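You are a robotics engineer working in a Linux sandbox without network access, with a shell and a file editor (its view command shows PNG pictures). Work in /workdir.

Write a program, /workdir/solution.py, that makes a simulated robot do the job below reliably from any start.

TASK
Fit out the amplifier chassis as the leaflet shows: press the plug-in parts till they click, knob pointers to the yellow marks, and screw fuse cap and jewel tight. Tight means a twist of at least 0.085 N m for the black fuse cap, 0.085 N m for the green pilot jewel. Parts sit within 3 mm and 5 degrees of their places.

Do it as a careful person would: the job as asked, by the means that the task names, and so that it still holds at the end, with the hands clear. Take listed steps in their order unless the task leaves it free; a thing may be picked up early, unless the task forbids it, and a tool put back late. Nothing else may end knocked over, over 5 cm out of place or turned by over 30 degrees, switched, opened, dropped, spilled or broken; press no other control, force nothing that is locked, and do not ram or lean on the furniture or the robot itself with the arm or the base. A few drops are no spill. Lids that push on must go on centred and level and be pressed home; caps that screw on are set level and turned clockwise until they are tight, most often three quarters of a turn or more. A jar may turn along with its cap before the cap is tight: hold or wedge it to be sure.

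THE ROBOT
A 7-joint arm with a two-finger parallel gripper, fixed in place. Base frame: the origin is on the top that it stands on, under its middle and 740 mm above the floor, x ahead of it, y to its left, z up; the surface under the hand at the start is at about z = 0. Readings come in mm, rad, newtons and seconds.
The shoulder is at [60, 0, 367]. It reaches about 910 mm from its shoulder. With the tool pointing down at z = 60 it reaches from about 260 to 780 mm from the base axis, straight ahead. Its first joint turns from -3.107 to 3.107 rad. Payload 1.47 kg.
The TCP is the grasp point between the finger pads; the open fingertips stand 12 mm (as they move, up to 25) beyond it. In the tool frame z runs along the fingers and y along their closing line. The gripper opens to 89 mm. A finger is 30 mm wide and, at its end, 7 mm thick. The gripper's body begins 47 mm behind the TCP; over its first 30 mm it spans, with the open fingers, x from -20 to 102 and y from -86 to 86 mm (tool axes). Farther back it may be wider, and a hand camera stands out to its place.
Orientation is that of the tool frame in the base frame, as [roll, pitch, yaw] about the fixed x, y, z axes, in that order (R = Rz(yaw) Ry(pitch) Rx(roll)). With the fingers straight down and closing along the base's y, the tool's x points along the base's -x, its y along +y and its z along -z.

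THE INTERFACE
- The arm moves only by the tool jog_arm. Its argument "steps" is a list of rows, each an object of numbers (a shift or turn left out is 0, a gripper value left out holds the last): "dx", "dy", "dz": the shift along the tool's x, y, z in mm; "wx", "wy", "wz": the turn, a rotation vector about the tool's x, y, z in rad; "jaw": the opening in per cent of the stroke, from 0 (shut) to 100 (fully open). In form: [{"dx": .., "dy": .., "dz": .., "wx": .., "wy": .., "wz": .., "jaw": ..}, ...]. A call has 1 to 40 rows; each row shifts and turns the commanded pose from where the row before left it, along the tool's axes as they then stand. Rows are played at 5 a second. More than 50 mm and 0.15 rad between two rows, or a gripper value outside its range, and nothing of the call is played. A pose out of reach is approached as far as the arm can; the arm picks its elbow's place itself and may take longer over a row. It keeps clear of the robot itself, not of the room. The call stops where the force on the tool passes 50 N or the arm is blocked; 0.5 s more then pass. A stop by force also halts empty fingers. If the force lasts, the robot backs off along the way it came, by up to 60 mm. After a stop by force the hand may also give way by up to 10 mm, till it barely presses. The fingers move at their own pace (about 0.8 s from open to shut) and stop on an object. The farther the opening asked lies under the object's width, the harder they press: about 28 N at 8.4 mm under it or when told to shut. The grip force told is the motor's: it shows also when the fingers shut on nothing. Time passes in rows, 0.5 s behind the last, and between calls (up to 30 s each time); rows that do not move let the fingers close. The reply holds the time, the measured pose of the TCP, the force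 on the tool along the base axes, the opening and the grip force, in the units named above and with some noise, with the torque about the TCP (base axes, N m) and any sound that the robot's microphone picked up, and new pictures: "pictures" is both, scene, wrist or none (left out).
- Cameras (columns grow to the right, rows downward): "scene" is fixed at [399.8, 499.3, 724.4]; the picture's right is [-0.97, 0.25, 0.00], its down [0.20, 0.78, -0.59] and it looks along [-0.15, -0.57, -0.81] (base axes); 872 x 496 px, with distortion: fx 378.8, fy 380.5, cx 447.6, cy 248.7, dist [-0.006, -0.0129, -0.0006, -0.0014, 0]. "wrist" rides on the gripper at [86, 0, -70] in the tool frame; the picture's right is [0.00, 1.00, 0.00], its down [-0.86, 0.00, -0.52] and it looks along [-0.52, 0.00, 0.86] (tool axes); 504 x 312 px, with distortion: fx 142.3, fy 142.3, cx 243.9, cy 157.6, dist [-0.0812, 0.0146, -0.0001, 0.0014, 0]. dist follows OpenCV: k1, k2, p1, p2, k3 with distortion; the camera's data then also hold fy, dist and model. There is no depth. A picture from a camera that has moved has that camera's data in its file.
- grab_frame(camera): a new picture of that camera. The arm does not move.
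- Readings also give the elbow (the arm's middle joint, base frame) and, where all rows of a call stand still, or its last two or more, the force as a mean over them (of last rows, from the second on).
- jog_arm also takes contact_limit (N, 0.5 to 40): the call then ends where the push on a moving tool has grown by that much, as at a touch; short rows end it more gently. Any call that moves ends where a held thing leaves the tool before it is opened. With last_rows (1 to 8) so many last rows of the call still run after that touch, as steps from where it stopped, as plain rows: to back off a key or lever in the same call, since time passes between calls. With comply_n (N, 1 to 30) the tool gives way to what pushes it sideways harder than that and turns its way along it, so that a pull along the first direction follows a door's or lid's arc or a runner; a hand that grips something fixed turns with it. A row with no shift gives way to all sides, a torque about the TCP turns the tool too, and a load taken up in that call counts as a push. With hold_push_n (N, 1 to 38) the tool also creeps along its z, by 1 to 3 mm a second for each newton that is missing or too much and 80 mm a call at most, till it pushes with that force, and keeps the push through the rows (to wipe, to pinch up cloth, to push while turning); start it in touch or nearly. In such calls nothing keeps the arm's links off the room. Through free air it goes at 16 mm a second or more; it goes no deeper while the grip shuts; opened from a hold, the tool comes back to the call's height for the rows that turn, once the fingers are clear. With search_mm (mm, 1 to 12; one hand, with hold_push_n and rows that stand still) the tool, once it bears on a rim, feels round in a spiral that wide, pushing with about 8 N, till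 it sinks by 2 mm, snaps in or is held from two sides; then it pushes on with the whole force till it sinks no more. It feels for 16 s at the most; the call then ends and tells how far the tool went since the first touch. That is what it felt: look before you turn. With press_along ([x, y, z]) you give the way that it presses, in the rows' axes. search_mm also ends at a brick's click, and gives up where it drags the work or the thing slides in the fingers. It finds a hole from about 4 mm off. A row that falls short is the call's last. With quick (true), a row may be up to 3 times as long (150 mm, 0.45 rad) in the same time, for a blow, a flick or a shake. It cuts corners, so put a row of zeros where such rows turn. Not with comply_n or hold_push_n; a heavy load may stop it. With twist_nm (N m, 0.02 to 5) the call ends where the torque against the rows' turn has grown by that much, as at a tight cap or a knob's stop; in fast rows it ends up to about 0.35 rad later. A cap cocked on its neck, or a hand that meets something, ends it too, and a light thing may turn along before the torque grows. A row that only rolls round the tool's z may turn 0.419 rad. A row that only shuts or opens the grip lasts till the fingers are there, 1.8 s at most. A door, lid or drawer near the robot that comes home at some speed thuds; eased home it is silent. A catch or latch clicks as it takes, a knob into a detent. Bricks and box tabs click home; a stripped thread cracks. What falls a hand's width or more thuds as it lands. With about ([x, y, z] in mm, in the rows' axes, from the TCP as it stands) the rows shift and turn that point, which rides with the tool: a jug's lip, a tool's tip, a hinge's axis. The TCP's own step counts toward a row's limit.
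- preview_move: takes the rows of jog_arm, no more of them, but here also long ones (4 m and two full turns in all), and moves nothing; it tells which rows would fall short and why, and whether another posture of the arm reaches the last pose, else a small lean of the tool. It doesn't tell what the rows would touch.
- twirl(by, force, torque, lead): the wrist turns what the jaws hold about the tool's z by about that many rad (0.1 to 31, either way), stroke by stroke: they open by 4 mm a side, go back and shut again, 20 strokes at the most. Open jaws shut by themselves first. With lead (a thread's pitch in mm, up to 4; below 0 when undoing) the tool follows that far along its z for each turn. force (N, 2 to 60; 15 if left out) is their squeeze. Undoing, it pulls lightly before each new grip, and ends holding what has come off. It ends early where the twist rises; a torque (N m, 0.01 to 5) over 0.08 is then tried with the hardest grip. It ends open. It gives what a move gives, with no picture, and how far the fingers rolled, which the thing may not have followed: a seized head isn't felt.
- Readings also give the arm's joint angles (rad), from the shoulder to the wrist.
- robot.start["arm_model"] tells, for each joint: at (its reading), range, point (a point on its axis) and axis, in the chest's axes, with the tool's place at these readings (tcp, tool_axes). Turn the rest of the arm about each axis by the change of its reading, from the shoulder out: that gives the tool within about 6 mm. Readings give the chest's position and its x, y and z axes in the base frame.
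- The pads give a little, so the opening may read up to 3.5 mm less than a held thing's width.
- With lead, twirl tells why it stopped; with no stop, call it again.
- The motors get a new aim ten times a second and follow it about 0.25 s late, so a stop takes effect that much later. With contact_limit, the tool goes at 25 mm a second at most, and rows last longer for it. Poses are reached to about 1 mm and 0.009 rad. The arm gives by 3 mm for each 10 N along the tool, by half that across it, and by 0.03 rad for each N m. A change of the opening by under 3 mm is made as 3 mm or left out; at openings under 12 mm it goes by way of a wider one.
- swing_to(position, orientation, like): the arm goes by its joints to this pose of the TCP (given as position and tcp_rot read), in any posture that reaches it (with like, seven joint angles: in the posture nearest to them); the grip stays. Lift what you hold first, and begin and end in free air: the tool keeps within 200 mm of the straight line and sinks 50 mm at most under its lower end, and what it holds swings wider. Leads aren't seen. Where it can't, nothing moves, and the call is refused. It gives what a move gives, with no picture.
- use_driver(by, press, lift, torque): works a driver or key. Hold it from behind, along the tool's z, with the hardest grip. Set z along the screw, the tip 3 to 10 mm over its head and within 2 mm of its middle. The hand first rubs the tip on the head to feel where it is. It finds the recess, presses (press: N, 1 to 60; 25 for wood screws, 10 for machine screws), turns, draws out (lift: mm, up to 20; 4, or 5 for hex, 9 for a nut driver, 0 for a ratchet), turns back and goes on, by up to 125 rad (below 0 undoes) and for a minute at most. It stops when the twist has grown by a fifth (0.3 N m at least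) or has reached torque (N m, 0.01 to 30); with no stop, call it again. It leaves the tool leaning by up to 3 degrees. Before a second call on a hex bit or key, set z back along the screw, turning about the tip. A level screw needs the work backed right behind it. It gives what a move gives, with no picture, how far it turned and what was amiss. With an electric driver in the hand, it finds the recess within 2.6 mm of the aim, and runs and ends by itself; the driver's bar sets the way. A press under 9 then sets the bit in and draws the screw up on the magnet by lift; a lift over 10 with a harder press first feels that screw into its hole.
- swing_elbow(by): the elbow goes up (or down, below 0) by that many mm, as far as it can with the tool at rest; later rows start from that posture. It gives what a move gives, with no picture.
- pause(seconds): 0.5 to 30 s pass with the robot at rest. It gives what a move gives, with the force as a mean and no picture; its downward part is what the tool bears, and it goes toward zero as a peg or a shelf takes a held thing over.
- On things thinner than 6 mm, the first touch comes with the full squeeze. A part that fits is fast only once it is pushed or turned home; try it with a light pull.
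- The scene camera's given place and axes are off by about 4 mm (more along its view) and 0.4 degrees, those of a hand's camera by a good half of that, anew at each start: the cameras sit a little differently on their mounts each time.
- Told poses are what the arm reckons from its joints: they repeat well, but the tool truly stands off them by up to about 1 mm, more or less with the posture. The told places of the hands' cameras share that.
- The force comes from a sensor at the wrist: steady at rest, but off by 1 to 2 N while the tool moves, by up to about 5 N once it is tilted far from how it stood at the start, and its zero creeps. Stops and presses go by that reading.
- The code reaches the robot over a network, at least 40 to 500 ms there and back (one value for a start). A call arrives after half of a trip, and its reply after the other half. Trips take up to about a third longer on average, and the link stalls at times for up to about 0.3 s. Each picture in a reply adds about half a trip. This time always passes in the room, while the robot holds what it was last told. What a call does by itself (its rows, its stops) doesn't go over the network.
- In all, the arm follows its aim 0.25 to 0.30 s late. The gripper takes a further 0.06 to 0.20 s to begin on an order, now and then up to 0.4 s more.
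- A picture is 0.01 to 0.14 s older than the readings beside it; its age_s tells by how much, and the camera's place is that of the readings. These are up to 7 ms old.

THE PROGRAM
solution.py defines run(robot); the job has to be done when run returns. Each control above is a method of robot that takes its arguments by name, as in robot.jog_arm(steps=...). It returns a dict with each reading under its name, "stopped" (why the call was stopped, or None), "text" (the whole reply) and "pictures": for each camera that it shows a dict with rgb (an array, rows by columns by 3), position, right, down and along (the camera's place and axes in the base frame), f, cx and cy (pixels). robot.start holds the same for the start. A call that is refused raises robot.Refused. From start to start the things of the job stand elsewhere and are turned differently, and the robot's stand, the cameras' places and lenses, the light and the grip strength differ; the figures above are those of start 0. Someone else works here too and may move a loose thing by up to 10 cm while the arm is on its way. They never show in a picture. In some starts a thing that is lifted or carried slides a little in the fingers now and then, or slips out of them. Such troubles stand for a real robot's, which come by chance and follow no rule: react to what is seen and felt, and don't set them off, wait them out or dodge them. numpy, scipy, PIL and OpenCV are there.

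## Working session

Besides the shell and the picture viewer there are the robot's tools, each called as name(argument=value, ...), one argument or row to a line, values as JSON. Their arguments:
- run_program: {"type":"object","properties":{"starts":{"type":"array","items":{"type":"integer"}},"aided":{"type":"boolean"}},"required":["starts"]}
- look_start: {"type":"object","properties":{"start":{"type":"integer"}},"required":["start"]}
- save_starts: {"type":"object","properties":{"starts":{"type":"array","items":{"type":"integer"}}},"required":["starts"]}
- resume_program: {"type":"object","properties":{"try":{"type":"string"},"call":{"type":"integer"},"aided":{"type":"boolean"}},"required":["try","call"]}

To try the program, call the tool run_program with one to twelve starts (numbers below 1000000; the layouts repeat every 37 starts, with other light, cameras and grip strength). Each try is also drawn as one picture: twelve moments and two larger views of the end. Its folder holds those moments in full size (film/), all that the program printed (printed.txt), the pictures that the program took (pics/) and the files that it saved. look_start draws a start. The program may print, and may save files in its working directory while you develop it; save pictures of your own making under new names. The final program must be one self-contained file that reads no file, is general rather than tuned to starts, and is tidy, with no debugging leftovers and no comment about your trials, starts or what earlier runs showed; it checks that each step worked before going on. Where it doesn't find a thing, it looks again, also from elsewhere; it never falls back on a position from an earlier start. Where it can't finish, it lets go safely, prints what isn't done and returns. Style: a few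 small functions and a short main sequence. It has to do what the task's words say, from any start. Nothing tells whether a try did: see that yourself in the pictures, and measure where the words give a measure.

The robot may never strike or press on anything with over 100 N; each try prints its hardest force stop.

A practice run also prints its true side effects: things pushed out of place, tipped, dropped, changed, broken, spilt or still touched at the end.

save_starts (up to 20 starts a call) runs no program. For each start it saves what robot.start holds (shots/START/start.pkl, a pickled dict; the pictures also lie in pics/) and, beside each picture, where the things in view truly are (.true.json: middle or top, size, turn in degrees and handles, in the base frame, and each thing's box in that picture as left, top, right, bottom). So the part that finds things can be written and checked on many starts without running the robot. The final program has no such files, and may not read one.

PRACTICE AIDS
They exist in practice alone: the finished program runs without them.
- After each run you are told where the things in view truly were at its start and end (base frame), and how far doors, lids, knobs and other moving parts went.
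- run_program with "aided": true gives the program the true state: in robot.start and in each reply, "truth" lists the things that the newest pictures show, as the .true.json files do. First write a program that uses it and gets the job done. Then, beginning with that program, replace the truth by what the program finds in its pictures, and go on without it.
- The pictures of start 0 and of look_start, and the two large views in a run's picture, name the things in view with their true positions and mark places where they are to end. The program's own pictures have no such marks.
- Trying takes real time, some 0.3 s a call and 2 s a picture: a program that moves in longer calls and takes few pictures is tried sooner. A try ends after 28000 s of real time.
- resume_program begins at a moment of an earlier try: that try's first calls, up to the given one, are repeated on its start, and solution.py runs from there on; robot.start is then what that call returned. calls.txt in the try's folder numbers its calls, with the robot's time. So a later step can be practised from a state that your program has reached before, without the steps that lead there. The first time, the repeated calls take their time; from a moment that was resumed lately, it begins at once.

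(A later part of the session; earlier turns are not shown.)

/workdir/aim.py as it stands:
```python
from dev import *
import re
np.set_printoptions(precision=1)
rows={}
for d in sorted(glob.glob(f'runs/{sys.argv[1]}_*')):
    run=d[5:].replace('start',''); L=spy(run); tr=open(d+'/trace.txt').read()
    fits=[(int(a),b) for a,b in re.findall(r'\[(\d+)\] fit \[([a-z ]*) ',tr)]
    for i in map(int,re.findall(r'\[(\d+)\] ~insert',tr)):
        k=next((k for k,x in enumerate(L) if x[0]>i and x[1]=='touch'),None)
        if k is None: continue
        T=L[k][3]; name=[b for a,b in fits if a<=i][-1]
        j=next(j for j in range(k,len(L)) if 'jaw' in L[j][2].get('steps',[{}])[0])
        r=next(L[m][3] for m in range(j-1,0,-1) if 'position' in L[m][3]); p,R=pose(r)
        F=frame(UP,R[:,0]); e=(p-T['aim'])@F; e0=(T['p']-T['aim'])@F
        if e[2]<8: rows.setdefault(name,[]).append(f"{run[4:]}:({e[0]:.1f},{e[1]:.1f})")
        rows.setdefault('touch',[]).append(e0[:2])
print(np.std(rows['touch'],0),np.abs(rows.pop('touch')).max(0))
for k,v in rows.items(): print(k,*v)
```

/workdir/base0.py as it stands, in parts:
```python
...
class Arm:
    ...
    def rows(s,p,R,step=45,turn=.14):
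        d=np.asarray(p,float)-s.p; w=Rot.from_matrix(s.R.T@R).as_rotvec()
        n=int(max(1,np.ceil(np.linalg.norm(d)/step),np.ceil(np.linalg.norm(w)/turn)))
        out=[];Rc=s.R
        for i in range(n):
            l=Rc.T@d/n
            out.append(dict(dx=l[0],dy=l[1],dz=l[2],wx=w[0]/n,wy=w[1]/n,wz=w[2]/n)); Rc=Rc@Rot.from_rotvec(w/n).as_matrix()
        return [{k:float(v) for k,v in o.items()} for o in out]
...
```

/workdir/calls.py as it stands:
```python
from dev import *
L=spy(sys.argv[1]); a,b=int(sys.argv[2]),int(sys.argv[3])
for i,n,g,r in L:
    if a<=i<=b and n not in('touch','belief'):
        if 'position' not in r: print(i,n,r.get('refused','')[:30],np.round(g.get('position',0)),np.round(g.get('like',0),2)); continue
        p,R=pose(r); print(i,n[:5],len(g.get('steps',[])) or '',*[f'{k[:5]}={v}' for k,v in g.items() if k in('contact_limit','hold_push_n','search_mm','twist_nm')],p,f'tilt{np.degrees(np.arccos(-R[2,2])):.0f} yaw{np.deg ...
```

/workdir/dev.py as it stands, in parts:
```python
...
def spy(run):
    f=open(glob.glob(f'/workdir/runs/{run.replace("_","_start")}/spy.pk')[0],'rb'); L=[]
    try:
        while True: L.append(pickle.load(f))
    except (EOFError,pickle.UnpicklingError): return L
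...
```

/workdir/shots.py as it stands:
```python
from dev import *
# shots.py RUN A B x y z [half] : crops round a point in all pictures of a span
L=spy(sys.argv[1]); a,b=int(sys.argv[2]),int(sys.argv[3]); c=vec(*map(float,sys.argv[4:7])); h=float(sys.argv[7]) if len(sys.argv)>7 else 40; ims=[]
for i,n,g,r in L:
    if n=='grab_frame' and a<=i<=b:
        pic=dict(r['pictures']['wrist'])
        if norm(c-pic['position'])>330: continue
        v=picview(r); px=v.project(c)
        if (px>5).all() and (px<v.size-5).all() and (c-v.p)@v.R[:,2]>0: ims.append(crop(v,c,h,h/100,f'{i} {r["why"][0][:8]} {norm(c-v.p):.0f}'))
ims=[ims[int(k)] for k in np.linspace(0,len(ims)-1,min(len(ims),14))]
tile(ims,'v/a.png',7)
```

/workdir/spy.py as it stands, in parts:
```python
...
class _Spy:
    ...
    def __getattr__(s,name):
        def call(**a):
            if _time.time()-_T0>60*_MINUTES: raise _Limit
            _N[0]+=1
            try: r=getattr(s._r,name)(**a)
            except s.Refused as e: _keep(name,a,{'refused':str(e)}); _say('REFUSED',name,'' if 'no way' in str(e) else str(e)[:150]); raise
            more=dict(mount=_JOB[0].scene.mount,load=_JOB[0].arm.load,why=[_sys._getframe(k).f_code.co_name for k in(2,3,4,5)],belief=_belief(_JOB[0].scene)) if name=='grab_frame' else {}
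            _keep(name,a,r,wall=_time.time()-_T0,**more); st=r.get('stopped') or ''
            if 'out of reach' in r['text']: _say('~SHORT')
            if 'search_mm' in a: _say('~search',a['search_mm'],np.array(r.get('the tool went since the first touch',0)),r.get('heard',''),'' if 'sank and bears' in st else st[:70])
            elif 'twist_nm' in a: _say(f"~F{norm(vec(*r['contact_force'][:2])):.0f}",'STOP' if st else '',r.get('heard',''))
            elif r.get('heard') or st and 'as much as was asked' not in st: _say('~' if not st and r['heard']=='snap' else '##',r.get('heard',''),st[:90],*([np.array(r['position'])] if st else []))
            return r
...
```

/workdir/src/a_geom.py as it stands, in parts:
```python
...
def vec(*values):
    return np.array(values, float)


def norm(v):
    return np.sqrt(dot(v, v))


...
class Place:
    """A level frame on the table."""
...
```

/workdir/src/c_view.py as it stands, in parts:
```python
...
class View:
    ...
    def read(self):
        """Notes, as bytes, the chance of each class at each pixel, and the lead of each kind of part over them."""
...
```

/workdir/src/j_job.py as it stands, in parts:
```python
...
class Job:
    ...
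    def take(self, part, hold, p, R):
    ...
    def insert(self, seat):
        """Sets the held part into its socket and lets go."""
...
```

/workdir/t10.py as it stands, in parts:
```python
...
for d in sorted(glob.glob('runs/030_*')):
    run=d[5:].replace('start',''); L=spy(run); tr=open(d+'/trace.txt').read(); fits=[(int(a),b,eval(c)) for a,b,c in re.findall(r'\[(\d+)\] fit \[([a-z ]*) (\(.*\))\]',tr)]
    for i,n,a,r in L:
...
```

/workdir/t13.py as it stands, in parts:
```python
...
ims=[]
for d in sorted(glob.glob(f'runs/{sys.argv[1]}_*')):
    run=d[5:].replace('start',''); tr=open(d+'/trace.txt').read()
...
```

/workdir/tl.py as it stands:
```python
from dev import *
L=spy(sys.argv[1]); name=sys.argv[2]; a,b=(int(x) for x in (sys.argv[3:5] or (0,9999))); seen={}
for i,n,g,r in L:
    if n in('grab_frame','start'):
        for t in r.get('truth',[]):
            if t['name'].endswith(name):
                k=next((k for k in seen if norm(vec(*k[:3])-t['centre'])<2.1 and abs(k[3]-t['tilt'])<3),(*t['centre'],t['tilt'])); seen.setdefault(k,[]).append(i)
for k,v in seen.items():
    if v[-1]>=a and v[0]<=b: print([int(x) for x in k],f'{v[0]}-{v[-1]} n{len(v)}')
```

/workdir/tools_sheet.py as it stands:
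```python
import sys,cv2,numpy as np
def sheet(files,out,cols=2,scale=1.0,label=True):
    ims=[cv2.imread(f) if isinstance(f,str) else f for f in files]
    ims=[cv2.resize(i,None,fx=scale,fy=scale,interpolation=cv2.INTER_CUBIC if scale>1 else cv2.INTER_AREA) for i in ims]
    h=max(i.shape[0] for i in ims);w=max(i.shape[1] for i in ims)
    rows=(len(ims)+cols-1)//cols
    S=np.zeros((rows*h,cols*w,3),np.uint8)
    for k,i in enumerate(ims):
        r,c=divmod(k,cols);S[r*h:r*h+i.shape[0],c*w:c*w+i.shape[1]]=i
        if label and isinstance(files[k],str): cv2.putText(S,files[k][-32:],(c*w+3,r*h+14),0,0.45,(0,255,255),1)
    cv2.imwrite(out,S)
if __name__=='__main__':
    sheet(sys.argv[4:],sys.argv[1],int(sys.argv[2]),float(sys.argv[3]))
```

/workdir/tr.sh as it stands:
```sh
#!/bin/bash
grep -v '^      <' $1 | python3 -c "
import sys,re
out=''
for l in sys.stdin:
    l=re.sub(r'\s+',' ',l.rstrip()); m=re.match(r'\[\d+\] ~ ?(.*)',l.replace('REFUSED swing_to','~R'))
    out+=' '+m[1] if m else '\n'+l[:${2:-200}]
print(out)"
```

```bash
cd /workdir; export OMP_NUM_THREADS=1 OPENBLAS_NUM_THREADS=1; python3 aim.py 031; python3 shots.py 031_78 740 790 259.5 126.5 60 30
```

```text
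[0.5 0.5] [1.3 1.4]
output valve 74:(0.3,0.1) 74:(-0.2,0.6) 75:(0.6,0.7) 75:(2.0,1.4) 76:(-0.1,0.0) 76:(1.0,0.1) 77:(-0.8,0.3) 77:(-0.5,-0.1) 78:(0.7,-0.6) 78:(0.1,0.1) 79:(0.2,-0.7) 81:(-0.9,-0.7) 82:(-0.9,-0.6) 82:(0.3,1.1) 83:(287.9,148.0) 83:(-0.7,0.0) 84:(-0.3,0.7) 84:(0.3,-1.7) 85:(0.6,0.7) 85:(-0.5,0.9)
rectifier valve 74:(2.9,-0.9) 75:(1.6,0.4) 76:(3.4,0.4) 77:(-2.1,1.5) 78:(0.6,1.2) 79:(2.3,0.5) 81:(2.3,0.1) 82:(1.8,0.1) 83:(1.4,0.3) 84:(0.6,1.1) 85:(0.4,0.2)
capacitor 74:(1.3,0.0) 74:(-0.3,0.2) 75:(0.1,-1.2) 75:(-0.0,0.6) 76:(3.1,-0.6) 76:(-1.6,1.1) 77:(0.5,1.3) 77:(2.1,-0.1) 78:(2.0,1.4) 78:(-1.0,0.0) 79:(1.3,-0.1) 79:(0.3,0.1) 81:(-0.1,0.9) 81:(1.4,-0.6) 82:(-1.0,-0.8) 82:(-1.3,1.3) 83:(0.1,-0.8) 83:(-0.2,-1.8) 84:(-1.0,-0.9) 84:(-1.8,-1.0) 85:(-0.1,0.4) 85:(0.3,-0.4)
preamp valve 74:(-0.5,-0.2) 74:(-0.3,1.2) 75:(-0.4,0.1) 75:(0.3,1.0) 75:(0.8,-0.5) 76:(1.3,-0.4) 76:(-1.5,-0.1) 76:(0.0,-0.3) 77:(0.2,-0.5) 77:(1.8,0.7) 77:(0.7,1.0) 78:(-0.2,-1.1) 78:(0.4,-0.6) 78:(2.7,-2.6) 79:(0.4,0.7) 79:(0.1,-0.3) 79:(0.5,0.8) 81:(1.2,1.2) 81:(-0.8,0.2) 81:(0.3,0.6) 82:(0.5,1.1) 82:(-1.7,0.4) 82:(-0.0,-0.3) 83:(-0.2,-0.2) 83:(-1.1,-0.6) 84:(-0.7,-0.0) 84:(0.4,-0.7) 84:(0.5,0.3) 85:(0.1,0.6) 85:(-0.5,-0.1) 85:(-2.1,0.3)
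screening can 74:(-0.3,0.6) 74:(-0.0,0.5) 74:(-2.5,1.0) 75:(0.5,-0.1) 75:(0.5,0.5) 76:(-0.1,-0.5) 76:(1.9,-0.3) 77:(-0.7,0.3) 77:(-0.2,0.7) 78:(-0.0,0.8) 78:(0.0,-0.2) 78:(-0.9,0.9) 79:(-0.8,0.3) 81:(0.5,-0.0) 81:(-0.3,0.7) 82:(0.4,0.5) 82:(-0.8,1.0) 82:(-0.1,0.1) 83:(-0.2,-0.3) 84:(-0.3,-0.4) 84:(1.1,1.4) 84:(-1.8,0.4) 85:(-0.2,-0.4) 85:(0.1,-0.4) 85:(-1.6,-1.2)
link plug 74:(0.3,1.8) 75:(1.4,-0.1) 76:(0.1,-0.6) 77:(0.8,-1.0) 78:(102.5,4.8) 78:(181.4,-298.9) 78:(91.9,343.5) 79:(2.8,-0.0) 81:(-0.5,-2.0) 82:(2.5,0.4) 83:(0.7,-1.4) 84:(-0.3,-1.6) 85:(-0.4,0.8)
fuse 74:(0.4,2.7) 75:(-0.2,-0.1) 76:(-0.7,-1.1) 77:(-0.4,-0.1) 78:(-0.3,0.7) 79:(2.1,-1.4) 81:(0.0,-0.1) 82:(0.9,0.1) 83:(0.2,1.2) 84:(-1.3,-0.3) 85:(0.0,-0.5)
fuse cap 74:(0.6,1.9) 75:(0.8,0.6) 76:(-1.4,0.1) 77:(-1.0,-1.0) 78:(-0.5,-0.3) 79:(-0.4,-0.9) 81:(1.1,-2.4) 82:(-1.3,1.5) 83:(270.4,141.7) 83:(-1.4,-2.5) 84:(-1.9,-0.2) 85:(2.1,0.4)
pilot bulb 74:(-3.1,-0.6) 75:(0.1,1.5) 76:(-0.1,1.0) 77:(1.7,0.7) 78:(3.6,0.8) 79:(-0.2,-0.8) 81:(0.1,-1.2) 82:(0.9,1.2) 83:(1.1,0.8) 84:(1.7,0.0) 85:(0.4,-1.0)
jewel 74:(0.9,-0.6) 75:(-0.8,0.9) 76:(0.4,0.7) 79:(0.0,-0.5) 81:(0.4,0.9) 82:(-1.0,-0.4) 83:(55.8,275.9) 83:(0.3,-0.2) 84:(32.2,284.1) 84:(0.0,-0.2) 85:(1.1,-0.6)
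knob 74:(-1.4,-0.7) 74:(-1.5,-0.7) 74:(0.3,-1.1) 74:(0.6,-0.6) 75:(-0.8,1.9) 75:(1.3,1.1) 75:(0.9,1.0) 75:(2.5,0.7) 76:(0.6,1.3) 76:(-1.9,-1.2) 76:(-0.1,0.1) 76:(-1.5,-0.1) 77:(1.2,1.9) 77:(2.1,1.0) 77:(0.3,1.5) 77:(1.4,0.8) 78:(-0.6,-1.7) 78:(0.3,-0.3) 78:(0.9,-0.4) 78:(0.5,1.2) 79:(0.4,-0.7) 79:(-1.6,1.0) 79:(3.2,0.2) 79:(2.8,-0.6) 81:(0.7,-1.3) 81:(-1.5,0.7) 81:(-2.0,1.3) 81:(0.3,-1.0) 82:(1.0,-1.1) 82:(3.8,0.3) 82:(3.6,0.1) 82:(3.8,1.1) 84:(-1.3,0.3) 84:(-2.6,0.0) 85:(-1.4,-0.7) 85:(-0.9,-1.4) 85:(-1.2,0.9) 85:(-0.4,1.4)
```

View /workdir/v/a.png

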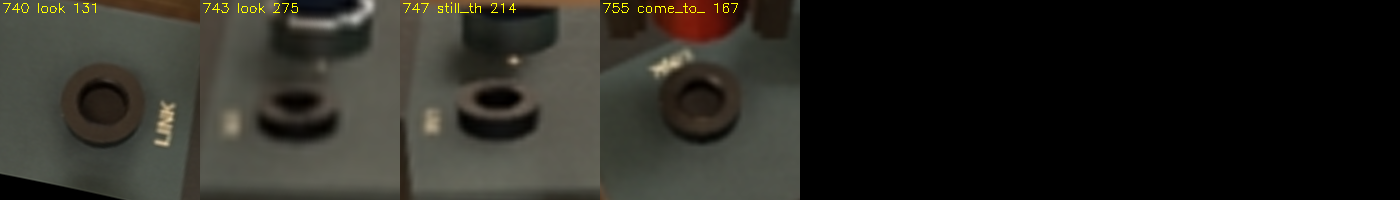

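```bash
cd /workdir; ./tr.sh runs/031_start78/trace.txt 160 | awk '/fit \[link/{f=1} /fit \[fuse \(/{f=0} f' | grep 'insert sh' | sed 's/.*insert/insert/' | cut -c1-600; for s in 83 84; do echo == $s; ./tr.sh runs/031_start$s/trace.txt 200 | grep -B2 -A4 "doesn't enter" | cut -c1-520; done
```

```text
insert sh0.0 T8.6 search 3 [ 1.5 0.2 -0.4] T8.4 search 3 [ 3.5 -2.7 -1.7] T7.7 search 3 [ 5. 0.7 -1.5] 0.0/15(d1.9) -0.1/24(d2.4) -0.3/24(d2.8) T7.9 search 3 [ 9.3 -2.2 -3. ] -0.3/7 -0.4/14 -0.4/23 -0.5/26 T5.8 0.0/8 0.0/17 -1.5/18 -1.5/26
== 83
[58] examine <output valve [382.7 -73.7 52.5] up s0.47 v1.5>
[58] take <output valve [382.7 -73.7 52.5] up s0.47 v1.5> (lean -0 w31.4 o44 s0.0 h55 r0.9) [382.7 -73.7 85.6] tilt0 insert sh0.3 T20.6 search 3 [ 0.2 1.6 -4.6] T20.5 search 3 [-0.2 -2. -4.5] T22.6 search 3 [-1.2 -3.5 -7.3] T20.4 search 3 [ 0.6 -2.8 -4.4] T21.2 search 3 [ 0.3 -4.3 -7. ]
[92] !! insert the output valve doesn't enter its socket
[95] put <output valve [382.7 -73.7 52.5] up s0.47 v1.5> (lean -0 w31.4 o44 s0.0 h55 r0.9) [382.7 -73.7 85.6] tilt0 T21.7 search 3 [ 0.1 -2.5 -11.3] T21.5 search 3 [ -1.4 -0.1 -11.3] T21.6 search 3 [ -3.3 0.8 -11. ] T21.9 search 3 [ -4.1 1.3 -11.7] T21.5 search 3 [-2. 2.3 -0.6]
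[125] examine <output valve [ 380.2 -130.7 52.5] up s0.59 v1.4>
[125] take <output valve [ 380.2 -130.7 52.5] up s0.59 v1.4> (lean -0 w31.4 o44 s0.0 h55 r0.9) [ 380.2 -130.7 85.6] tilt0 insert sh0.2 T9.5 search 3 [ 1.1 0.2 -4.4] -0.1/14 snap -3.7/13
[147] fit [output valve (-3, 65)]
--
[1470] examine <fuse cap [ 80. 302.5 14. ] up s0.69 v0.5>
[1470] take <fuse cap [ 80. 302.5 14. ] up s0.69 v0.5> (lean -7 w20.6 o33 s0.0 h12 r1.4) [ 80.2 305.5 36.8] tilt7 insert R R sh0.0 T13.4 search 3 [-2.5 -0.3 -5.5] T13.8 search 3 [-3.1 -3.2 -6.1] T13.4 search 3 [-2. 1.9 -5.7] T8.0 search 3 [ 0. -0.2 -0.1] T13.8 search 3 [-4.9 -0.5 -5.5]
[1506] !! insert the fuse cap doesn't enter its socket
[1509] put <fuse cap [ 80. 302.5 14. ] up s0.69 v0.5> (lean -7 w20.6 o33 s0.0 h12 r1.4) [ 80.2 305.5 36.8] tilt7 R R R T7.2
[1529] examine <fuse cap [ 80.8 303.1 14. ] up s0.69 v0.2>
[1529] take <fuse cap [ 80.8 303.1 14. ] up s0.69 v0.2> (lean -7 w20.6 o33 s0.0 h12 r1.4) [ 83.1 305.1 36.8] tilt7 insert R R sh0.0 T9.0 search 3 [-2.9 -0.6 -5.9] screw sh0.0 stroke-2.00 tilt7 F1 STOP tighten -1 -0 -4 -1 -3 1 0 1 1 0 F1 STOP tighten -1 -3 -2 -1 -2 -0 1 -1 -1 2 F1 STOP tighten -0 -2 -1 1 1 -1 1 1 0 -2 F2 STOP tighten -4 -5 -4 -1 -3 0 -3 -0 -0 -0 F1 STOP tighten -3 -3 -1 -0 -1 -0 -4 -3 -0 -2 F2 STOP tighten -5 -3 -5 -0 -1 -3 -3 -3 -3 1 F1 STOP tighten -4 -2 -4 -3 -2 -4 -2 -3 -2 -4 F1 STOP tighten -1 
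[1783] fit [pilot bulb (85, -70)]
--
[1948] examine <jewel [ 197.5 -187. 32.5] up s0.72 v2.0>
[1948] take <jewel [ 197.5 -187. 32.5] up s0.72 v2.0> (lean -0 w24.8 o37 s0.0 h10 r1.7) [ 197.5 -187. 52.9] tilt0 insert R R R sh0.1 T6.1 search 3 [-1.1 -0.5 0.1] T6.3 search 3 [ 0.4 -0.1 -0.4] T19.9 search 3 [-1.5 -2.1 -2.3] T9.6 search 3 [-2.3 0.2 -2.4] T10.0 search 3 [-0.2 -0.5 -0.8]
[1987] !! insert the jewel doesn't enter its socket
[1990] put <jewel [ 197.5 -187. 32.5] up s0.72 v2.0> (lean -0 w24.8 o37 s0.0 h10 r1.7) [ 197.5 -187. 52.9] tilt0 T6.0
[2003] examine <jewel [ 196.5 -186.8 32.5] up s0.71 v1.9>
[2003] take <jewel [ 196.5 -186.8 32.5] up s0.71 v1.9> (lean -0 w24.8 o37 s0.0 h10 r1.7) [ 196.5 -186.8 52.9] tilt0 insert sh0.4 T4.5 screw sh0.3 stroke-2.00 tilt0 F2 F5 F4 F3 F4 F4 F3 F4 F2 F1 STOP tighten 9 9 11 10 11 13 11 14 T0.5
[2096] fit [knob (-155, -70)]
== 84
[1459] examine <jewel [ 198.5 -187.3 32.5] up s0.71 v1.6>
[1459] take <jewel [ 198.5 -187.3 32.5] up s0.71 v1.6> (lean -7 w24.8 o37 s0.0 h8 r1.6) [ 195.5 -187.9 50.7] tilt7 insert R R sh0.6 T5.7 search 3 [-0.1 0. -0.7] T8.3 search 3 [ 0.7 -2.1 -2. ] T8.8 search 3 [ 0.5 2.8 -1.9] T17.5 search 3 [ 3.1 0.2 -2.1] T8.8 search 3 [-0.4 0. -0.4]
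[1496] !! insert the jewel doesn't enter its socket
[1499] put <jewel [ 198.5 -187.3 32.5] up s0.71 v1.6> (lean -7 w24.8 o37 s0.0 h8 r1.6) [ 195.5 -187.9 50.7] tilt7 T5.4
[1510] examine <jewel [ 200.9 -185.9 32.5] up s0.73 v1.6>
[1510] take <jewel [ 200.9 -185.9 32.5] up s0.73 v1.6> (lean -7 w24.8 o37 s0.0 h8 r1.6) [ 204. -186.1 50.7] tilt7 insert R R sh0.6 T4.0 screw sh0.7 stroke-1.20 tilt7 F6 F5 F4 F4 F5 F7 F6 F4 F3 F3
[1591] ## stopped in row 1: the arm was blocked (arm near the robot's body); the commanded pose is n [170.3 94.8 87.2] F2 F3 F3 F4 F6 F4 STOP tighten 8 8 10 8 10 12 12 12 13 13 T0.9
```

```bash
cd /workdir; cat > t14.py <<'E'
from dev import *
import re,collections
np.set_printoptions(precision=1)
texts=collections.Counter(); rows={}
for d in sorted(glob.glob(f'runs/{sys.argv[1]}_*')):
    run=d[5:].replace('start',''); L=spy(run); tr=open(d+'/trace.txt').read()
    for i,n,g,r in L:
        if 'search_mm' in g: texts[r.get('stopped')]+=1
    fits=[(int(a),b) for a,b in re.findall(r'\[(\d+)\] fit \[([a-z ]*) ',tr)]
    for m in re.finditer(r'\[(\d+)\] ~insert.*?~T(-?[\d.]+)\n(\[\d+\] ~search 3 \[([^\]]*)\] (\w*))?',tr,re.S):
        name=[b for a,b in fits if a<=int(m[1])][-1]; w=vec(*map(float,m[4].split())) if m[4] else None
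        rows.setdefault(name,[]).append(f"{run[4:]}:{m[2]}"+(f"({norm(w[:2]):.0f},{w[2]:.1f}{'c' if m[5]=='snap' else ''})" if m[4] else ''))
for k,v in texts.items(): print(v,k)
for k,v in rows.items(): print(k,*v)
E
python3 t14.py 031
```

```text
49 None
152 stopped in row 8: it sank and bears again, or is held from two sides; the commanded pose is now the measured one
output valve 74:9.3(0,-4.5) 74:10.9(1,-4.3) 75:9.8(1,-4.3) 75:9.5(4,-3.6) 76:8.3(2,-3.5) 76:9.3(2,-4.3) 77:10.1(1,-4.1) 77:9.4(4,-3.5) 78:8.3(1,-4.3) 78:10.2(1,-3.8) 79:8.9(1,-4.1) 81:9.9(0,-3.7) 82:9.3(1,-4.3) 82:9.1(2,-3.9) 83:20.6(2,-4.6) 83:9.5(1,-4.4) 84:8.9(2,-3.9) 84:8.9(5,-3.2) 85:9.4(1,-3.7) 85:10.0(1,-4.3)
rectifier valve 74:10.5(3,-4.0) 75:8.7(2,-4.6) 76:9.0(4,-4.7) 77:9.7(3,-4.4) 78:9.8(1,-4.1) 79:10.2(3,-4.8) 81:9.0(2,-4.4) 82:10.2(2,-4.3) 83:9.3(2,-4.2) 84:10.0(2,-5.1) 85:9.3(1,-4.6)
capacitor 74:13.8(1,-0.1) 74:0.3 75:0.6 75:0.3 76:14.2(2,-12.3) 76:16.1(1,-11.3) 77:0.9 77:12.4(1,-11.7) 78:15.4(1,-11.1) 78:0.3 79:11.6(0,0.0) 79:3.6 81:0.9 81:13.7(1,-12.1) 82:13.0(1,-11.5) 82:14.4(2,-12.9) 83:11.4(0,-0.1) 83:12.1(3,0.3) 84:12.9(1,-11.6) 84:13.5(1,-12.2) 85:0.1 85:0.5
preamp valve 74:7.6(0,-2.6) 74:8.9(2,-3.3) 75:8.2(1,-1.7) 75:8.0(2,-2.3) 75:7.9(2,-1.7) 76:8.7(1,-2.2) 76:6.1 76:9.0(1,-1.9) 77:7.6(0,-2.3) 77:7.5(1,-2.6) 77:8.0(2,-1.5) 78:5.9 78:7.5(0,-2.5) 78:8.1(4,-4.6c) 79:8.0(2,-1.6) 79:8.5(1,-1.5) 79:8.4(2,-1.4) 81:8.1(1,-3.8) 81:7.7(1,-2.7) 81:8.1(0,-2.7) 82:7.9(1,-1.9) 82:7.6(3,-3.4) 82:7.3(2,-1.9) 83:8.3(0,-2.2) 83:7.5(2,-1.6) 84:8.6(1,-3.3) 84:5.9 84:8.5(1,-2.9) 85:8.1(0,-4.5c) 85:8.6(0,-5.4c) 85:8.6(3,-1.3)
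screening can 74:6.3(2,-4.9) 74:1.7 74:8.1(3,-6.6) 75:7.0(2,0.2) 75:6.5(1,-1.2c) 76:2.6 76:8.3(1,-5.5) 77:2.1 77:1.8 78:4.7(1,-4.9) 78:2.1 78:2.9 79:2.2 81:2.1 81:2.4 82:1.6 82:7.6(1,-5.3) 82:3.5 83:7.6(1,-5.1) 84:1.6 84:6.7(2,-0.5) 84:6.3(2,-6.7c) 85:8.3(1,-1.1) 85:2.6 85:3.0
link plug 74:6.5(3,-3.0) 75:6.0 76:7.6(0,-5.0c) 77:7.1(2,-2.5) 78:8.6(2,-0.4) 78:7.7(2,-0.3) 78:7.7(9,-0.2) 79:7.0(4,-3.7) 81:7.2(2,-3.9) 82:7.7(3,-3.7) 83:6.4(0,-3.9c) 84:7.2(3,-1.8) 85:6.1(1,0.0)
fuse 74:18.0(2,-0.1) 75:17.7(0,-16.6) 76:16.7(1,-0.1) 77:18.1(0,-16.7) 78:1.7 79:17.8(2,-0.3) 81:-0.0 82:17.0(1,-16.6) 83:16.8(0,-16.9) 84:1.2 85:17.8(1,-0.2)
fuse cap 74:8.8(2,-4.9) 75:7.6(1,-0.2) 76:8.3 77:8.2(2,-4.9) 78:3.8 79:7.9(0,-0.2) 81:9.1(3,-5.3) 82:9.1(1,-4.7) 83:13.4(3,-5.5) 83:9.0(3,-5.9) 84:9.1(3,-5.8) 85:8.9(2,-6.3)
pilot bulb 74:10.9(4,0.1) 75:10.4(2,-0.1) 76:1.5 77:11.8(2,-11.0c) 78:11.6(3,-10.5) 79:2.7 81:9.6(1,0.1) 82:7.1(1,-1.1c) 83:10.5(2,0.0) 84:10.4(3,0.0) 85:6.7
jewel 74:4.7(1,0.0) 75:6.7(2,-3.5) 76:3.2 77:5.6(1,-0.6) 78:4.9(0,-0.2) 79:4.5 81:5.9(0,-0.2) 82:3.4 83:6.1(1,0.1) 83:4.5 84:5.7(0,-0.7) 84:4.0 85:4.9(0,-0.3)
knob 74:13.7(2,-12.1) 74:13.5(1,-12.0) 74:12.7(1,-1.6) 74:13.4(1,-11.5) 75:13.0(1,-0.1) 75:15.1(1,-11.3) 75:14.6(1,-10.7) 75:14.7(1,-11.2) 76:15.0(2,-12.8) 76:15.3(1,-0.3) 76:13.6(0,-11.2) 76:13.7(1,-11.3) 77:15.2(1,-0.5) 77:14.4(0,-10.8) 77:14.0(1,0.2) 77:14.5(1,-11.4) 78:13.5(1,0.0) 78:2.1 78:2.1 78:13.3(1,0.1) 79:12.9(1,-11.2) 79:13.6(2,-12.1) 79:15.2(3,-13.0) 79:14.4(3,-14.4) 81:13.6(1,-11.3) 81:13.5(1,-11.6) 81:15.1(3,-13.0) 81:14.1(1,-11.7) 82:14.1(2,-12.4) 82:14.5(4,-13.0) 82:15.7(4,-14.9c) 82:15.3(4,-13.4) 84:14.2(2,-13.6c) 84:14.3(1,-11.5) 85:13.6(2,-12.0) 85:14.2(0,-10.5) 85:12.5(1,-0.1) 85:14.1(1,-11.3)
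```

```bash
cd /workdir; for s in 82 84 74; do echo "== $s"; ./tr.sh runs/031_start$s/trace.txt 160 | awk '/fit \[knob/{f=1} f' | grep -v 'examine\|fit \[' | sed 's/.*insert/insert/' | cut -c1-330 | head -12; python3 - <<E
from dev import *
L=spy('031_$s'); last={}
for i,n,g,r in L:
    if n=='grab_frame':
        ch=r['belief'][2]
        for t in r.get('truth',[]):
            if t['name'].endswith('knob') and t['centre'][2]>60:
                x=round(Place(*ch).take(vec(*t['centre']))[0]/5)*5; v=(round(t['yaw']-np.degrees(ch[2])),t['centre'][2],t['tilt'])
                if last.get(x)!=v and abs(Place(*ch).take(vec(*t['centre']))[1]+70)<4 and v[1]<72: print(f'[{i} {r["why"][0][:4]} x{x}',*v,end='] '); last[x]=v
print()
E
done
```

```text
== 82
insert sh1.3 T14.1 search 3 [ 0.7 -1.5 -12.4] align sh1.6 stroke2.00 tilt0 ptr2.5 F2 ptr2.7 F0 ptr0.8 press T1.7 1.5/6 1.3/12 1.1/19 1.0/23 snap 0.1/26
insert R sh2.4 T14.5 search 3 [ 1.4 -4.1 -13. ] align sh2.1 stroke2.00 tilt0 ptr-109.3 F7 ptr3.9 F0 ptr-2.0 F1 ptr1.0 press T1.9 1.7/6 1.5/13 1.4/19 1.3/26 snap 0.2/29
[1077] take <knob [125.6 353.2 12.8] [-0.42, 0.89, -0.16] s0.46 v1.8> (lean -40 w23.2 o40 s-2.5 h4 r1.9) [118.8 367.7 29. ] tilt59
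[1087] put <knob [143.1 567.3 9.5] up s1.00 v0.0> (lean -40 w23.2 o40 s-2.5 h4 r1.9) [143.1 553.5 31.3] tilt23 T1.5
insert R R sh2.2 T15.7 search 3 [ 1.5 -3.3 -14.9] snap
[1169] survey [289.137, 73.893, 4.616] [0.92, 0.95, 0.42] 1
insert R R R sh0.0 T15.3 search 3 [ 1.8 -3.6 -13.4] align sh0.0 stroke2.00 tilt0 ptr93.2 F3 ptr-7.4 F3 ptr5.0 F3 ptr-1.0 press T2.2 1.9/8 1.7/17 1.6/21 1.1/29 snap 0.4/37
[1237] end 51 min, cpu 143 s, rss 351 MB
[977 come x-155 -362 66.0 0] [990 poin x-155 -360 66.0 0] [1008 look x-155 -360 65.0 0] [1036 come x-100 -252 66.0 0] [1045 poin x-100 -364 66.0 0] [1051 poin x-100 -358 66.0 0] [1056 poin x-100 -360 66.0 0] [1074 look x-100 -360 65.0 0] [1127 look x-45 -346 65.0 0] [1173 look x-155 -359 65.0 0] [1173 look x-100 -359 65.0 0] [1173 look x-45 -345 65.0 0] [1205 come x10 -93 66.0 0] [1213 poin x10 -355 66.0 0] [1218 poin x10 -365 66.0 0] [1223 poin x10 -359 66.0 0] 
== 84
insert sh0.0 T14.2 search 3 [ -0.6 -1.7 -13.6] snap
insert sh0.6 T14.3 search 3 [ 0.7 1. -11.5] align sh0.4 stroke2.00 tilt0 ptr-68.5 F4 ptr-1.4 press T2.3 2.2/5
[1712] !! LIMIT
[1712] end 80 min, cpu 189 s, rss 748 MB
[1670 look x-155 -347 65.0 0] [1696 come x-100 -290 66.0 0] [1705 poin x-100 -359 66.0 0] 
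== 74
insert sh0.0 T13.7 search 3 [ -1.1 -1.5 -12.1] align sh0.0 stroke2.00 tilt0 ptr-24.3 F2 ptr1.8 F3 ptr1.5 F1 ptr3.2 F3 ptr-0.8 press T2.4 2.2/7 2.0/13 1.7/21 snap 0.9/26
[1296] take <knob [555. 402.5 12.8] [-0.96, 0.23, -0.16] s0.48 v0.1> (lean -40 w23.2 o40 s-2.5 h4 r1.9) [539.4 406.3 29. ] tilt59
[1306] put <knob [446. 288.9 9.5] up s1.00 v0.0> (lean -40 w23.2 o40 s-2.5 h4 r1.9) [458. 282. 31.3] tilt23 T1.2
[1324] take <knob [444.6 289.6 12.8] [-0.82, 0.55, -0.16] s0.29 v1.7> (lean -33 w23.2 o40 s-2.5 h4 r1.6) [430.1 299.4 26.3] tilt66
[1334] put <knob [ 128.5 -443.7 9.5] up s1.00 v0.0> (lean -33 w23.2 o40 s-2.5 h4 r1.6) [ 123. -453.2 32.4] tilt16 T-1.3
insert sh0.0 T13.5 search 3 [ 0.2 -1.4 -12. ] align sh0.6 stroke2.00 tilt0 ptr-49.9 F2 ptr-4.0 F0 ptr1.5 press T2.5 2.3/5 2.1/12 1.8/17 snap 0.8/20
[1448] survey [366.007, 28.095, 3.917] [0.92, 0.94, 0.47] 3
insert sh0.0 T12.7 search 3 [-0.4 -0.8 -1.6] align sh0.7 stroke2.00 tilt0 ptr90.2 F5 ptr0.2 press T2.4 2.2/6 2.0/13 1.8/20 1.3/26 snap 0.8/31
[1506] take <knob [520.7 306.2 12.8] [-0.78, 0.6, -0.16] s0.30 v1.0> (lean -33 w23.2 o40 s-2.5 h4 r1.6) [506.9 316.8 26.3] tilt66
[1511] !! take the knob has moved
[1520] take <knob [520.1 307.1 12.8] [-0.78, 0.6, -0.16] s0.45 v0.9> (lean -40 w23.2 o40 s-2.5 h4 r1.9) [507.3 316.8 29. ] tilt59
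[1525] !! take the knob has moved
[1234 come x-155 -335 66.0 0] [1243 poin x-155 -360 66.0 0] [1248 poin x-155 -361 66.0 0] [1253 poin x-155 -359 66.0 0] [1258 poin x-155 -356 66.0 0] [1274 look x-155 -356 65.0 0] [1370 come x-100 -306 66.0 0] [1379 poin x-100 -357 66.0 0] [1384 poin x-100 -362 66.0 0] [1400 look x-100 -362 65.0 0] [1478 come x-45 -90 66.0 0] [1486 poin x-45 -360 66.0 0] [1503 look x-45 -360 65.0 0] 
```

```bash
cd /workdir; for s in 75 77 78; do echo "== $s"; ./tr.sh runs/031_start$s/trace.txt 160 | awk '/fit \[jewel/{f=1} /fit \[knob/{f=0} f' | cut -c1-420 | head -14; done
```

```text
== 75
[1015] fit [jewel (85, -70)]
[1021] examine <jewel [ 196.1 -286.7 32.5] up s0.72 v1.8>
[1021] take <jewel [ 196.1 -286.7 32.5] up s0.72 v1.8> (lean -22 w24.8 o37 s2.5 h12 r2.5) [ 192.3 -292.3 53.1] tilt22 insert R R sh0.0 T6.7 search 3 [ 0.2 1.5 -3.5] screw sh0.6 stroke-1.20 tilt22 SHORT F7 SHORT F7 SHORT F6 SHORT F7 SHORT F5 SHORT F9 SHORT F7 SHORT F9 SHORT F6 SHORT F8 SHORT F7 SHORT F8 SHORT F7 SHORT F7 SHORT F9 SHORT F9 SHORT F7 SHORT F7 SHORT F8 SHORT F8 SHORT F8 SHORT F7 SHORT F8 F1 STOP tighten 1
[1187] !! screw the jewel jams screw sh0.0 SHORT
[1196] !! come_to_turn the fingers met something at the jewel screw sh0.0 stroke-0.40 tilt22 F1 STOP tighten 15 16 17 T2.3
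[1223] !! screw the jewel jams
[1272] survey [256.191, 81.577, 4.657] [0.92, 0.95, 0.34] 5
[1323] survey [256.211, 81.597, 4.658] [0.92, 0.96, 0.41] 5
[1323] !! fetch no jewel is to be seen retreat retreat
[1383] survey [256.091, 81.573, 4.658] [0.91, 0.95, 0.42] 5
[1394] examine <jewel [181.6 2.2 76.5] up s0.13 v1.8>
[1394] take <jewel [181.6 2.2 76.5] up s0.13 v1.8> (lean -22 w24.8 o37 s5.0 h10 r2.6) [184.9 5.1 95.1] tilt22
[1404] ## stopped in row 5: the held thing left the tool; the commanded pose is now the measured one [185.2 3.6 121.6]
[1404] !! take the arm stopped in row 5: the held thing left the tool; the commanded pose is now the measured one
== 77
[1110] fit [jewel (85, -70)]
[1116] examine <jewel [ 7.8 -271.2 32.5] up s0.72 v1.7>
[1116] take <jewel [ 7.8 -271.2 32.5] up s0.72 v1.7> (lean -0 w24.8 o37 s0.0 h10 r1.7) [ 7.8 -271.2 52.9] tilt0 insert sh0.0 T5.6 search 3 [ 0.3 0.8 -0.6] T8.6 search 3 [ 3.1 0.6 -2.6] T7.9 search 3 [ 0.3 -1.2 0.1] T10.3 search 3 [-0.2 2.5 -2.2]
[1144] ## stopped in row 4: the held thing left the tool; the commanded pose is now the measured one [ 236.3 -123.5 113.8]
[1144] !! insert the arm stopped in row 4: the held thing left the tool; the commanded pose is now the measured one
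[1162] !! examine the jewel is not where it was seen retreat
[1212] survey [344.057, -109.161, 3.958] [0.95, 0.95, 0.48] 4
[1212] !! fetch no jewel is to be seen
[1264] survey [344.101, -109.277, 3.957] [0.95, 0.95, 0.44] 4
[1315] survey [343.942, -109.087, 3.957] [0.95, 0.93, 0.46] 4
[1315] !! fetch no jewel is to be seen
[1372] survey [344.313, -109.122, 3.958] [0.95, 0.95, 0.43] 5
[1380] !! examine the jewel is not where it was seen
== 78
[1262] fit [jewel (85, -70)]
[1268] examine <jewel [197.3 -88.2 32.5] up s0.71 v2.0>
[1268] take <jewel [197.3 -88.2 32.5] up s0.71 v2.0> (lean -0 w24.8 o37 s0.0 h10 r1.7) [197.3 -88.2 52.9] tilt0 insert R sh0.0 T4.9 search 3 [ 0.3 -0.1 -0.2]
[1288] ## stopped in row 4: the held thing left the tool; the commanded pose is now the measured one [200.4 195.3 114.1]
[1288] !! insert the arm stopped in row 4: the held thing left the tool; the commanded pose is now the measured one
[1308] !! examine the jewel can't be made out
[1323] !! examine the jewel is not where it was seen retreat retreat
[1376] survey [269.267, 279.051, 4.715] [0.92, 0.95, 0.38] 3
[1383] !! examine the jewel is not where it was seen retreat
[1433] survey [269.337, 279.007, 4.715] [0.93, 0.96, 0.41] 2
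[1433] !! fetch no jewel is to be seen
```

```bash
cd /workdir; for s in 74 75 76 77 78 79 81 82 83 84; do echo "== $s"; ./tr.sh runs/031_start$s/trace.txt 150 | grep -B1 "passed its limit\|in the way\|fell short\|met something\|didn't get\|thud\|blocked" | grep -v '^--' | sed 's/the commanded pose is now the measured one//; s/screw sh.*tighten/screw../' | cut -c1-260 | head -24; done
```

```text
== 74
[500] put <screening can [ 86.4 -400.9 32. ] up s1.00 v0.0> (lean 47 w28.8 o41 s0.0 h22 r0.8) [ 104.5 -400.9 38.6] tilt47 T22.8
[504] !! put something is in the way on the table
== 75
[1187] !! screw the jewel jams screw sh0.0 SHORT
[1196] !! come_to_turn the fingers met something at the jewel screw.. 15 16 17 T2.3
[1664] take <knob [129.9 373.9 9.5] up s0.52 v2.1> (lean -7 w22.5 o40 s0.0 h6 r1.1) [128.2 371.3 30.8] tilt7 insert R R R R sh0.2 T14.7 search 3 [ 1.2 -0.6 -11.2] align sh0.0 SHORT
[1699] !! come_to_turn the fingers met something at the knob align sh0.1 stroke2.00 tilt7 ptr24.5 F1 ptr1.3 press T1.9 1.6/8 1.1/15(d1.6) snap 0.5/18(d1.7)
== 76
[744] put <screening can [423.2 284.1 32. ] up s1.00 v0.0> (lean 33 w28.8 o41 s-12.5 h37 r0.5) [424. 283.6 57.9] tilt33 T62.3
[747] !! put something is in the way on the table
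== 77
[758] put <fuse cap [ 37.7 -479.4 14. ] up s1.00 v0.0> (lean -33 w20.6 o33 s-5.0 h11 r1.5) [ 19.1 -479.4 32.4] tilt33
[762] !! put the arm fell short
[797] put <fuse cap [ -19.8 -453. 14. ] up s1.00 v0.0> (lean 54 w20.6 o33 s0.0 h14 r1.5) [ -0.5 -453. 30.6] tilt50 R T31.0
[802] !! put something is in the way on the table
[829] put <fuse cap [ 81.4 -520.5 14. ] up s1.00 v0.0> (lean 54 w20.6 o33 s0.0 h14 r1.5) [ 62.2 -520.5 30.6] tilt50 T26.3
[832] !! put something is in the way on the table
== 78
[1015] put <link plug [ 78.8 459. 12.5] up s1.00 v0.0> (lean -25 w24.0 o36 s-5.0 h10 r1.3) [ 92.3 466.8 32.7] tilt25
[1017] ## thud the held thing left the tool;  [175.8 444.4 232. ]
[1017] !! put the arm the held thing left the tool; 
[1018] ## thud
[1440] take <knob [258. 645.4 27.5] up s0.52 v2.1> (lean -0 w22.5 o40 s0.0 h6 r1.1) [258. 645.4 49. ] tilt0
[1449] ## thud stopped in row 6: the held thing left the tool;  [257.8 645.3 235.4]
== 79
[554] take <preamp valve [ 84.4 380.3 29.5] up s0.11 v0.9> (lean -0 w21.0 o33 s0.0 h24 r0.7) [ 84.4 380.3 49. ] tilt0
[557] ## stopped in row 6: the force on the tool passed its limit at 50 N (the readings are from af [ 84.4 380.3 113.3]
[557] !! take the arm stopped in row 6: the force on the tool passed its limit at 50 N (the readings are from after the stop); the commanded pose is n retreat
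[1169] take <screening can [ 65.4 342.4 14.4] [0.3, 0.95, 0.0] s0.22 v0.8> (lean -33 w28.8 o41 s-2.5 h22 r0.7) [ 68.6 352.4 30.4] tilt57
[1175] !! take the fingers met something at the screening can retreat
[1385] put <fuse cap [ 420.8 -318.3 14. ] up s1.00 v0.0> (lean 47 w20.6 o33 s2.5 h14 r1.7) [ 402.8 -328.7 31. ] tilt47
[1388] !! put the arm fell short
[1403] take <fuse cap [ 294.1 -283.8 10.3] [0.92, -0.4, 0.0] s0.63 v2.2> (lean 62 w20.6 o33 s0.0 h14 r2.0) [ 304.9 -288.5 32.4] tilt28
[1410] !! take the fingers met something at the fuse cap
[1420] take <fuse cap [ 293.8 -284.3 10.3] [0.91, -0.41, 0.0] s0.64 v2.5> (lean 54 w20.6 o33 s0.0 h14 r1.5) [ 307.2 -290.3 30.5] tilt36
[1426] !! take the fingers met something at the fuse cap
== 81
[590] put <preamp valve [ 79.1 421.4 29.5] up s1.00 v0.0> (lean -47 w21.0 o33 s-2.5 h30 r1.4) [ 79.1 442.2 46.5] tilt47 T27.6
[594] !! put something is in the way on the table
[712] put <preamp valve [ 79.2 481.4 29.5] up s1.00 v0.0> (lean -40 w21.0 o33 s-2.5 h20 r1.0) [ 79.2 500. 39.1] tilt40
[715] ## stopped in row 7: the force on the tool passed its limit at 50 N (the readings are from af [ 80.3 504.8 106.8]
[715] !! put the arm stopped in row 7: the force on the tool passed its limit at 50 N (the readings are from after the stop); the commanded pose is no
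[790] put <preamp valve [ 78.9 361.3 29.5] up s1.00 v0.0> (lean 62 w21.0 o33 s0.0 h25 r1.6) [ 78.9 383.4 36.4] tilt62
[794] ## stopped in row 3: the force on the tool passed its limit at 57 N (the readings are from af [ 78.7 398.8 91.5]
[794] !! put the arm stopped in row 3: the force on the tool passed its limit at 57 N (the readings are from after the stop); the commanded pose is no
[995] put <screening can [ 79. 481.4 14.4] [0.0, 1.0, 0.0] s1.00 v0.0> (lean -90 w64.0 o78 send h0 r1.1) [ 73. 481.4 35.9] tilt0
[998] !! put the arm fell short
[1928] put <knob [ 79.1 481.8 9.5] up s1.00 v0.0> (lean 90 w22.5 o40 s-5.0 h21 r2.3) [ 67.9 475.3 33.7] tilt64
[1931] ## stopped in row 7: the force on the tool passed its limit at 65 N (the readings are from af [ 68.7 489.5 118.9]
[1931] !! put the arm stopped in row 7: the force on the tool passed its limit at 65 N (the readings are from after the stop); the commanded pose is n
[2007] put <knob [ 78.9 362.1 9.5] up s1.00 v0.0> (lean 90 w22.5 o40 s-5.0 h21 r2.3) [ 78.9 375.2 33.7] tilt64
[2011] ## stopped in row 2: the force on the tool passed its limit at 58 N (the readings are from af [ 81.4 394.9 91.4]
[2011] !! put the arm stopped in row 2: the force on the tool passed its limit at 58 N (the readings are from after the stop); the commanded pose is n
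[2110] take <knob [ 78. 606.5 9.5] up s0.63 v2.0> (lean -0 w22.5 o40 s0.0 h6 r1.1) [ 78. 606.5 31. ] tilt0
[2117] !! take the fingers met something at the knob
== 82
== 83
[697] take <preamp valve [ 81.9 -247.5 10.5] [-0.48, 0.88, 0.0] s0.18 v1.4> (lean -90 w21.0 o33 s7.5 h30 r0.7) [ 81.9 -247.5 28. ] tilt0
[704] !! take the fingers didn't get the preamp valve
[713] take <preamp valve [ 79.5 -240.8 10.5] [-0.43, 0.9, 0.0] s0.24 v0.5> (lean 90 w21.0 o33 s-7.5 h30 r0.7) [ 79.5 -240.8 28. ] tilt0
[721] !! take the fingers didn't get the preamp valve
[730] take <preamp valve [ 83.6 -244.6 10.5] [-0.42, 0.91, 0.0] s0.28 v0.9> (lean -90 w21.0 o33 s7.5 h30 r0.7) [ 83.7 -244.6 28. ] tilt0
[738] !! take the fingers didn't get the preamp valve
[814] take <preamp valve [ 84.3 -244.1 10.5] [-0.43, 0.9, 0.0] s0.40 v0.7> (lean -90 w21.0 o33 s7.5 h30 r0.7) [ 84.3 -244. 28. ] tilt0
[822] !! take the fingers didn't get the preamp valve
[1382] put <fuse cap [ 420.2 -320. 14. ] up s1.00 v0.0> (lean 47 w20.6 o33 s2.5 h14 r1.7) [ 409.8 -302. 31. ] tilt47
[1385] ## stopped in row 2: the force on the tool passed its limit at 78 N (the readings are from af [ 413.3 -302.9 85.8]
[1385] !! put the arm stopped in row 2: the force on the tool passed its limit at 78 N (the readings are from after the stop); the commanded pose is n
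== 84
[511] put <screening can [ 80.2 470.9 32. ] up s1.00 v0.0> (lean 54 w28.8 o41 s-2.5 h27 r0.6) [ 97.7 470.9 41.4] tilt54 R T62.6
[516] !! put something is in the way on the table
[543] put <screening can [ 69.9 351.3 32. ] up s1.00 v0.0> (lean 62 w28.8 o41 s-2.5 h27 r0.9) [ 69.9 370.7 38.5] tilt62 T35.8
[547] !! put something is in the way on the table
[1510] take <jewel [ 200.9 -185.9 32.5] up s0.73 v1.6> (lean -7 w24.8 o37 s0.0 h8 r1.6) [ 204. -186.1 50.7] tilt7 insert R R sh0.6 T4.0 screw sh0.7 stroke-1.20 tilt7 F6 F5 F4 F4 F5 F7 F6 F4 F3 F3
[1591] ## stopped in row 1: the arm was blocked (arm near the robot's body); the commanded pose is n [170.3 94.8 87.2] F2 F3 F3 F4 F6 F4 STOP tighten 8 8 10 8 10 12 12 12 13 13 T0.9
```

```bash
cd /workdir; python3 calls.py 031_77 758 768 | cut -c1-200; python3 calls.py 031_79 1385 1392 | cut -c1-200; python3 calls.py 031_79 1404 1411 | cut -c1-200; python3 calls.py 031_83 698 706 | cut -c1-200; python3 tl.py 031_83 'preamp valve' 600 900; python3 tl.py 031_79 'fuse cap'; python3 shots.py 031_83 685 740 82 -245 10 50; cp v/a.png v/b.png; python3 shots.py 031_79 1370 1430 294 -284 10 40; python3 -c "
import cv2,numpy as np
a,b=cv2.imread('v/b.png'),cv2.imread('v/a.png'); cv2.imwrite('v/a.png',np.vstack([a,b]))"
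```

```text
758 jog_a 7 [  -3.3 -366.7  235. ] tilt57 yaw154 F [3.2, -1.7, -3.9] op 20.8  
759 swing  [  84.4 -375.9  218.8] tilt29 yaw171 F [2.3, -1.6, -2.3] op 20.8   [-1.36  0.24 -0.11  2.05 -0.04  1.36  1.89] 
760 swing  [  19.1 -479.6  235.2] tilt33 yaw180 F [1.4, 0.4, -0.9] op 20.8   [-2.01  0.28  0.14  2.01  0.58  1.12  0.94] 
761 jog_a 7 [  16.8 -481.4   84.1] tilt34 yaw-180 F [1.1, 7.4, 22.9] op 21.2  
762 jog_a 2 [  16.3 -481.6   83.4] tilt33 yaw-180 F [-0.6, 12.7, 42.3] op 21.2  
763 jog_a 3 [  16.3 -482.    87.4] tilt32 yaw-179 F [1.4, 0.2, -1.1] op 21.2  
764 jog_a 3 [  15.2 -481.6   88.5] tilt32 yaw-179 F [1.3, 0.3, -1.0] op 21.2  
765 jog_a 3 [  13.5 -480.6   89.5] tilt32 yaw-179 F [1.3, 0.2, -1.1] op 21.2  
766 jog_a 3 [  13.6 -480.7   89.5] tilt32 yaw-179 F [1.4, 0.3, -1.0] op 21.2  
767 jog_a 3 [  12.9 -480.3   89.5] tilt32 yaw-179 F [1.5, 0.4, -0.9] op 21.2  
768 jog_a 3 [  11.1 -478.4   90.5] tilt32 yaw-179 F [1.3, 0.3, -1.0] op 21.2  
1385 jog_a 7 [ 295.3 -289.7  235.3] tilt43 yaw-23 F [0.3, 0.2, -0.9] op 20.7  
1386 swing  [ 402.7 -329.5  235.2] tilt47 yaw30 F [-0.1, 0.3, -0.9] op 20.7   [-1.24  0.21  0.16  2.2   0.96  1.03 -2.25] 
1387 jog_a 7 [ 403.2 -329.3   82.9] tilt48 yaw30 F [-7.1, 5.3, 25.4] op 21.1  
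1388 jog_a 2 [ 401.7 -331.8   78.1] tilt47 yaw30 F [-11.0, 5.8, 37.9] op 21.8  
1389 jog_a 3 [ 403.6 -331.7   81.5] tilt46 yaw31 F [0.1, 0.4, -0.9] op 21.1  
1390 jog_a 3 [ 403.6 -331.6   81.7] tilt46 yaw31 F [0.1, 0.4, -0.9] op 21.1  
1391 jog_a 7 [ 401.9 -328.2  235.3] tilt46 yaw31 F [0.0, 0.3, -1.0] op 21.1  
1392 swing  [ 294.1 -290.   234.5] tilt43 yaw-23 F [0.6, 0.3, -0.9] op 21.1   [-0.74  0.37  0.    1.88 -0.23  1.61 -0.26] 
1404 jog_a 1 [ 250.9 -259.2  145. ] tilt26 yaw151 F [0.1, -0.2, -0.7] op 32.6  
1405 swing  [ 235.1 -452.8  262.7] tilt39 yaw62 F [0.3, -0.3, -0.7] op 32.6   [ 0.03 -0.09 -1.1   2.43 -1.2   0.6  -1.22] 
1406 swing  [ 305.5 -288.4  235.1] tilt28 yaw-24 F [0.2, 0.1, -0.7] op 32.6   [-0.31  0.2  -0.48  2.08 -0.09  1.33 -0.35] 
1407 jog_a 7 [ 304.1 -288.6   74.3] tilt28 yaw-23 F [0.1, 0.1, -0.8] op 32.6  
1408 grab_frame  0 0
1409 jog_a 6 conta=5 [ 305.3 -288.4   50.5] tilt28 yaw-23 F [0.0, 0.2, 0.0] op 32.6  
1410 jog_a 10 conta=5 [ 305.5 -289.3   49.4] tilt27 yaw-23 F [-0.3, 0.2, 1.1] op 32.6 stopped in row 4: the force on the tool changed by as much a 
1411 jog_a 1 [ 305.5 -288.9   49.5] tilt28 yaw-23 F [-0.6, 0.7, 3.8] op 32.6  
698 jog_a 1 [  53.6 -229.6  143.8] tilt26 yaw117 F [0.5, -0.3, 0.0] op 32.4  
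699 swing  [  82.2 -247.3  234.9] tilt0 yaw-62 F [0.6, -0.1, -0.4] op 32.4   [ 0.33 -1.14 -1.2   2.59  2.1  -1.38 -2.26] 
700 jog_a 7 [  81.7 -247.1   70. ] tilt0 yaw-62 F [1.3, -0.9, 0.1] op 32.4  
701 grab_frame  0 0
702 jog_a 6 conta=5 [  81.1 -247.2   45.9] tilt0 yaw-62 F [0.8, -0.4, -0.1] op 32.4  
703 jog_a 9 conta=5 [  81.6 -247.6   27.4] tilt0 yaw-62 F [0.7, -0.3, -0.2] op 32.4  
704 jog_a 1 [  81.8 -247.6   27.4] tilt0 yaw-61 F [0.6, 0.2, 0.9] op 30.4  
705 jog_a 1 [  81.8 -247.6   27.4] tilt0 yaw-61 F [0.8, -0.3, -0.3] op 33.2  
706 jog_a 9 [  82.  -247.9   70.4] tilt0 yaw-61 F [0.6, -0.1, -0.5] op 33.2  
[413, 612, 11, 90] 0-626 n139
[400, 379, 11, 90] 0-2025 n391
[267, 336, 123, 0] 607-607 n1
[267, 335, 83, 1] 618-2025 n255
[420, -322, 10, 90] 641-649 n3
[421, -321, 30, 0] 664-671 n3
[268, 280, 124, 0] 679-679 n1
[267, 280, 83, 1] 694-2025 n245
```

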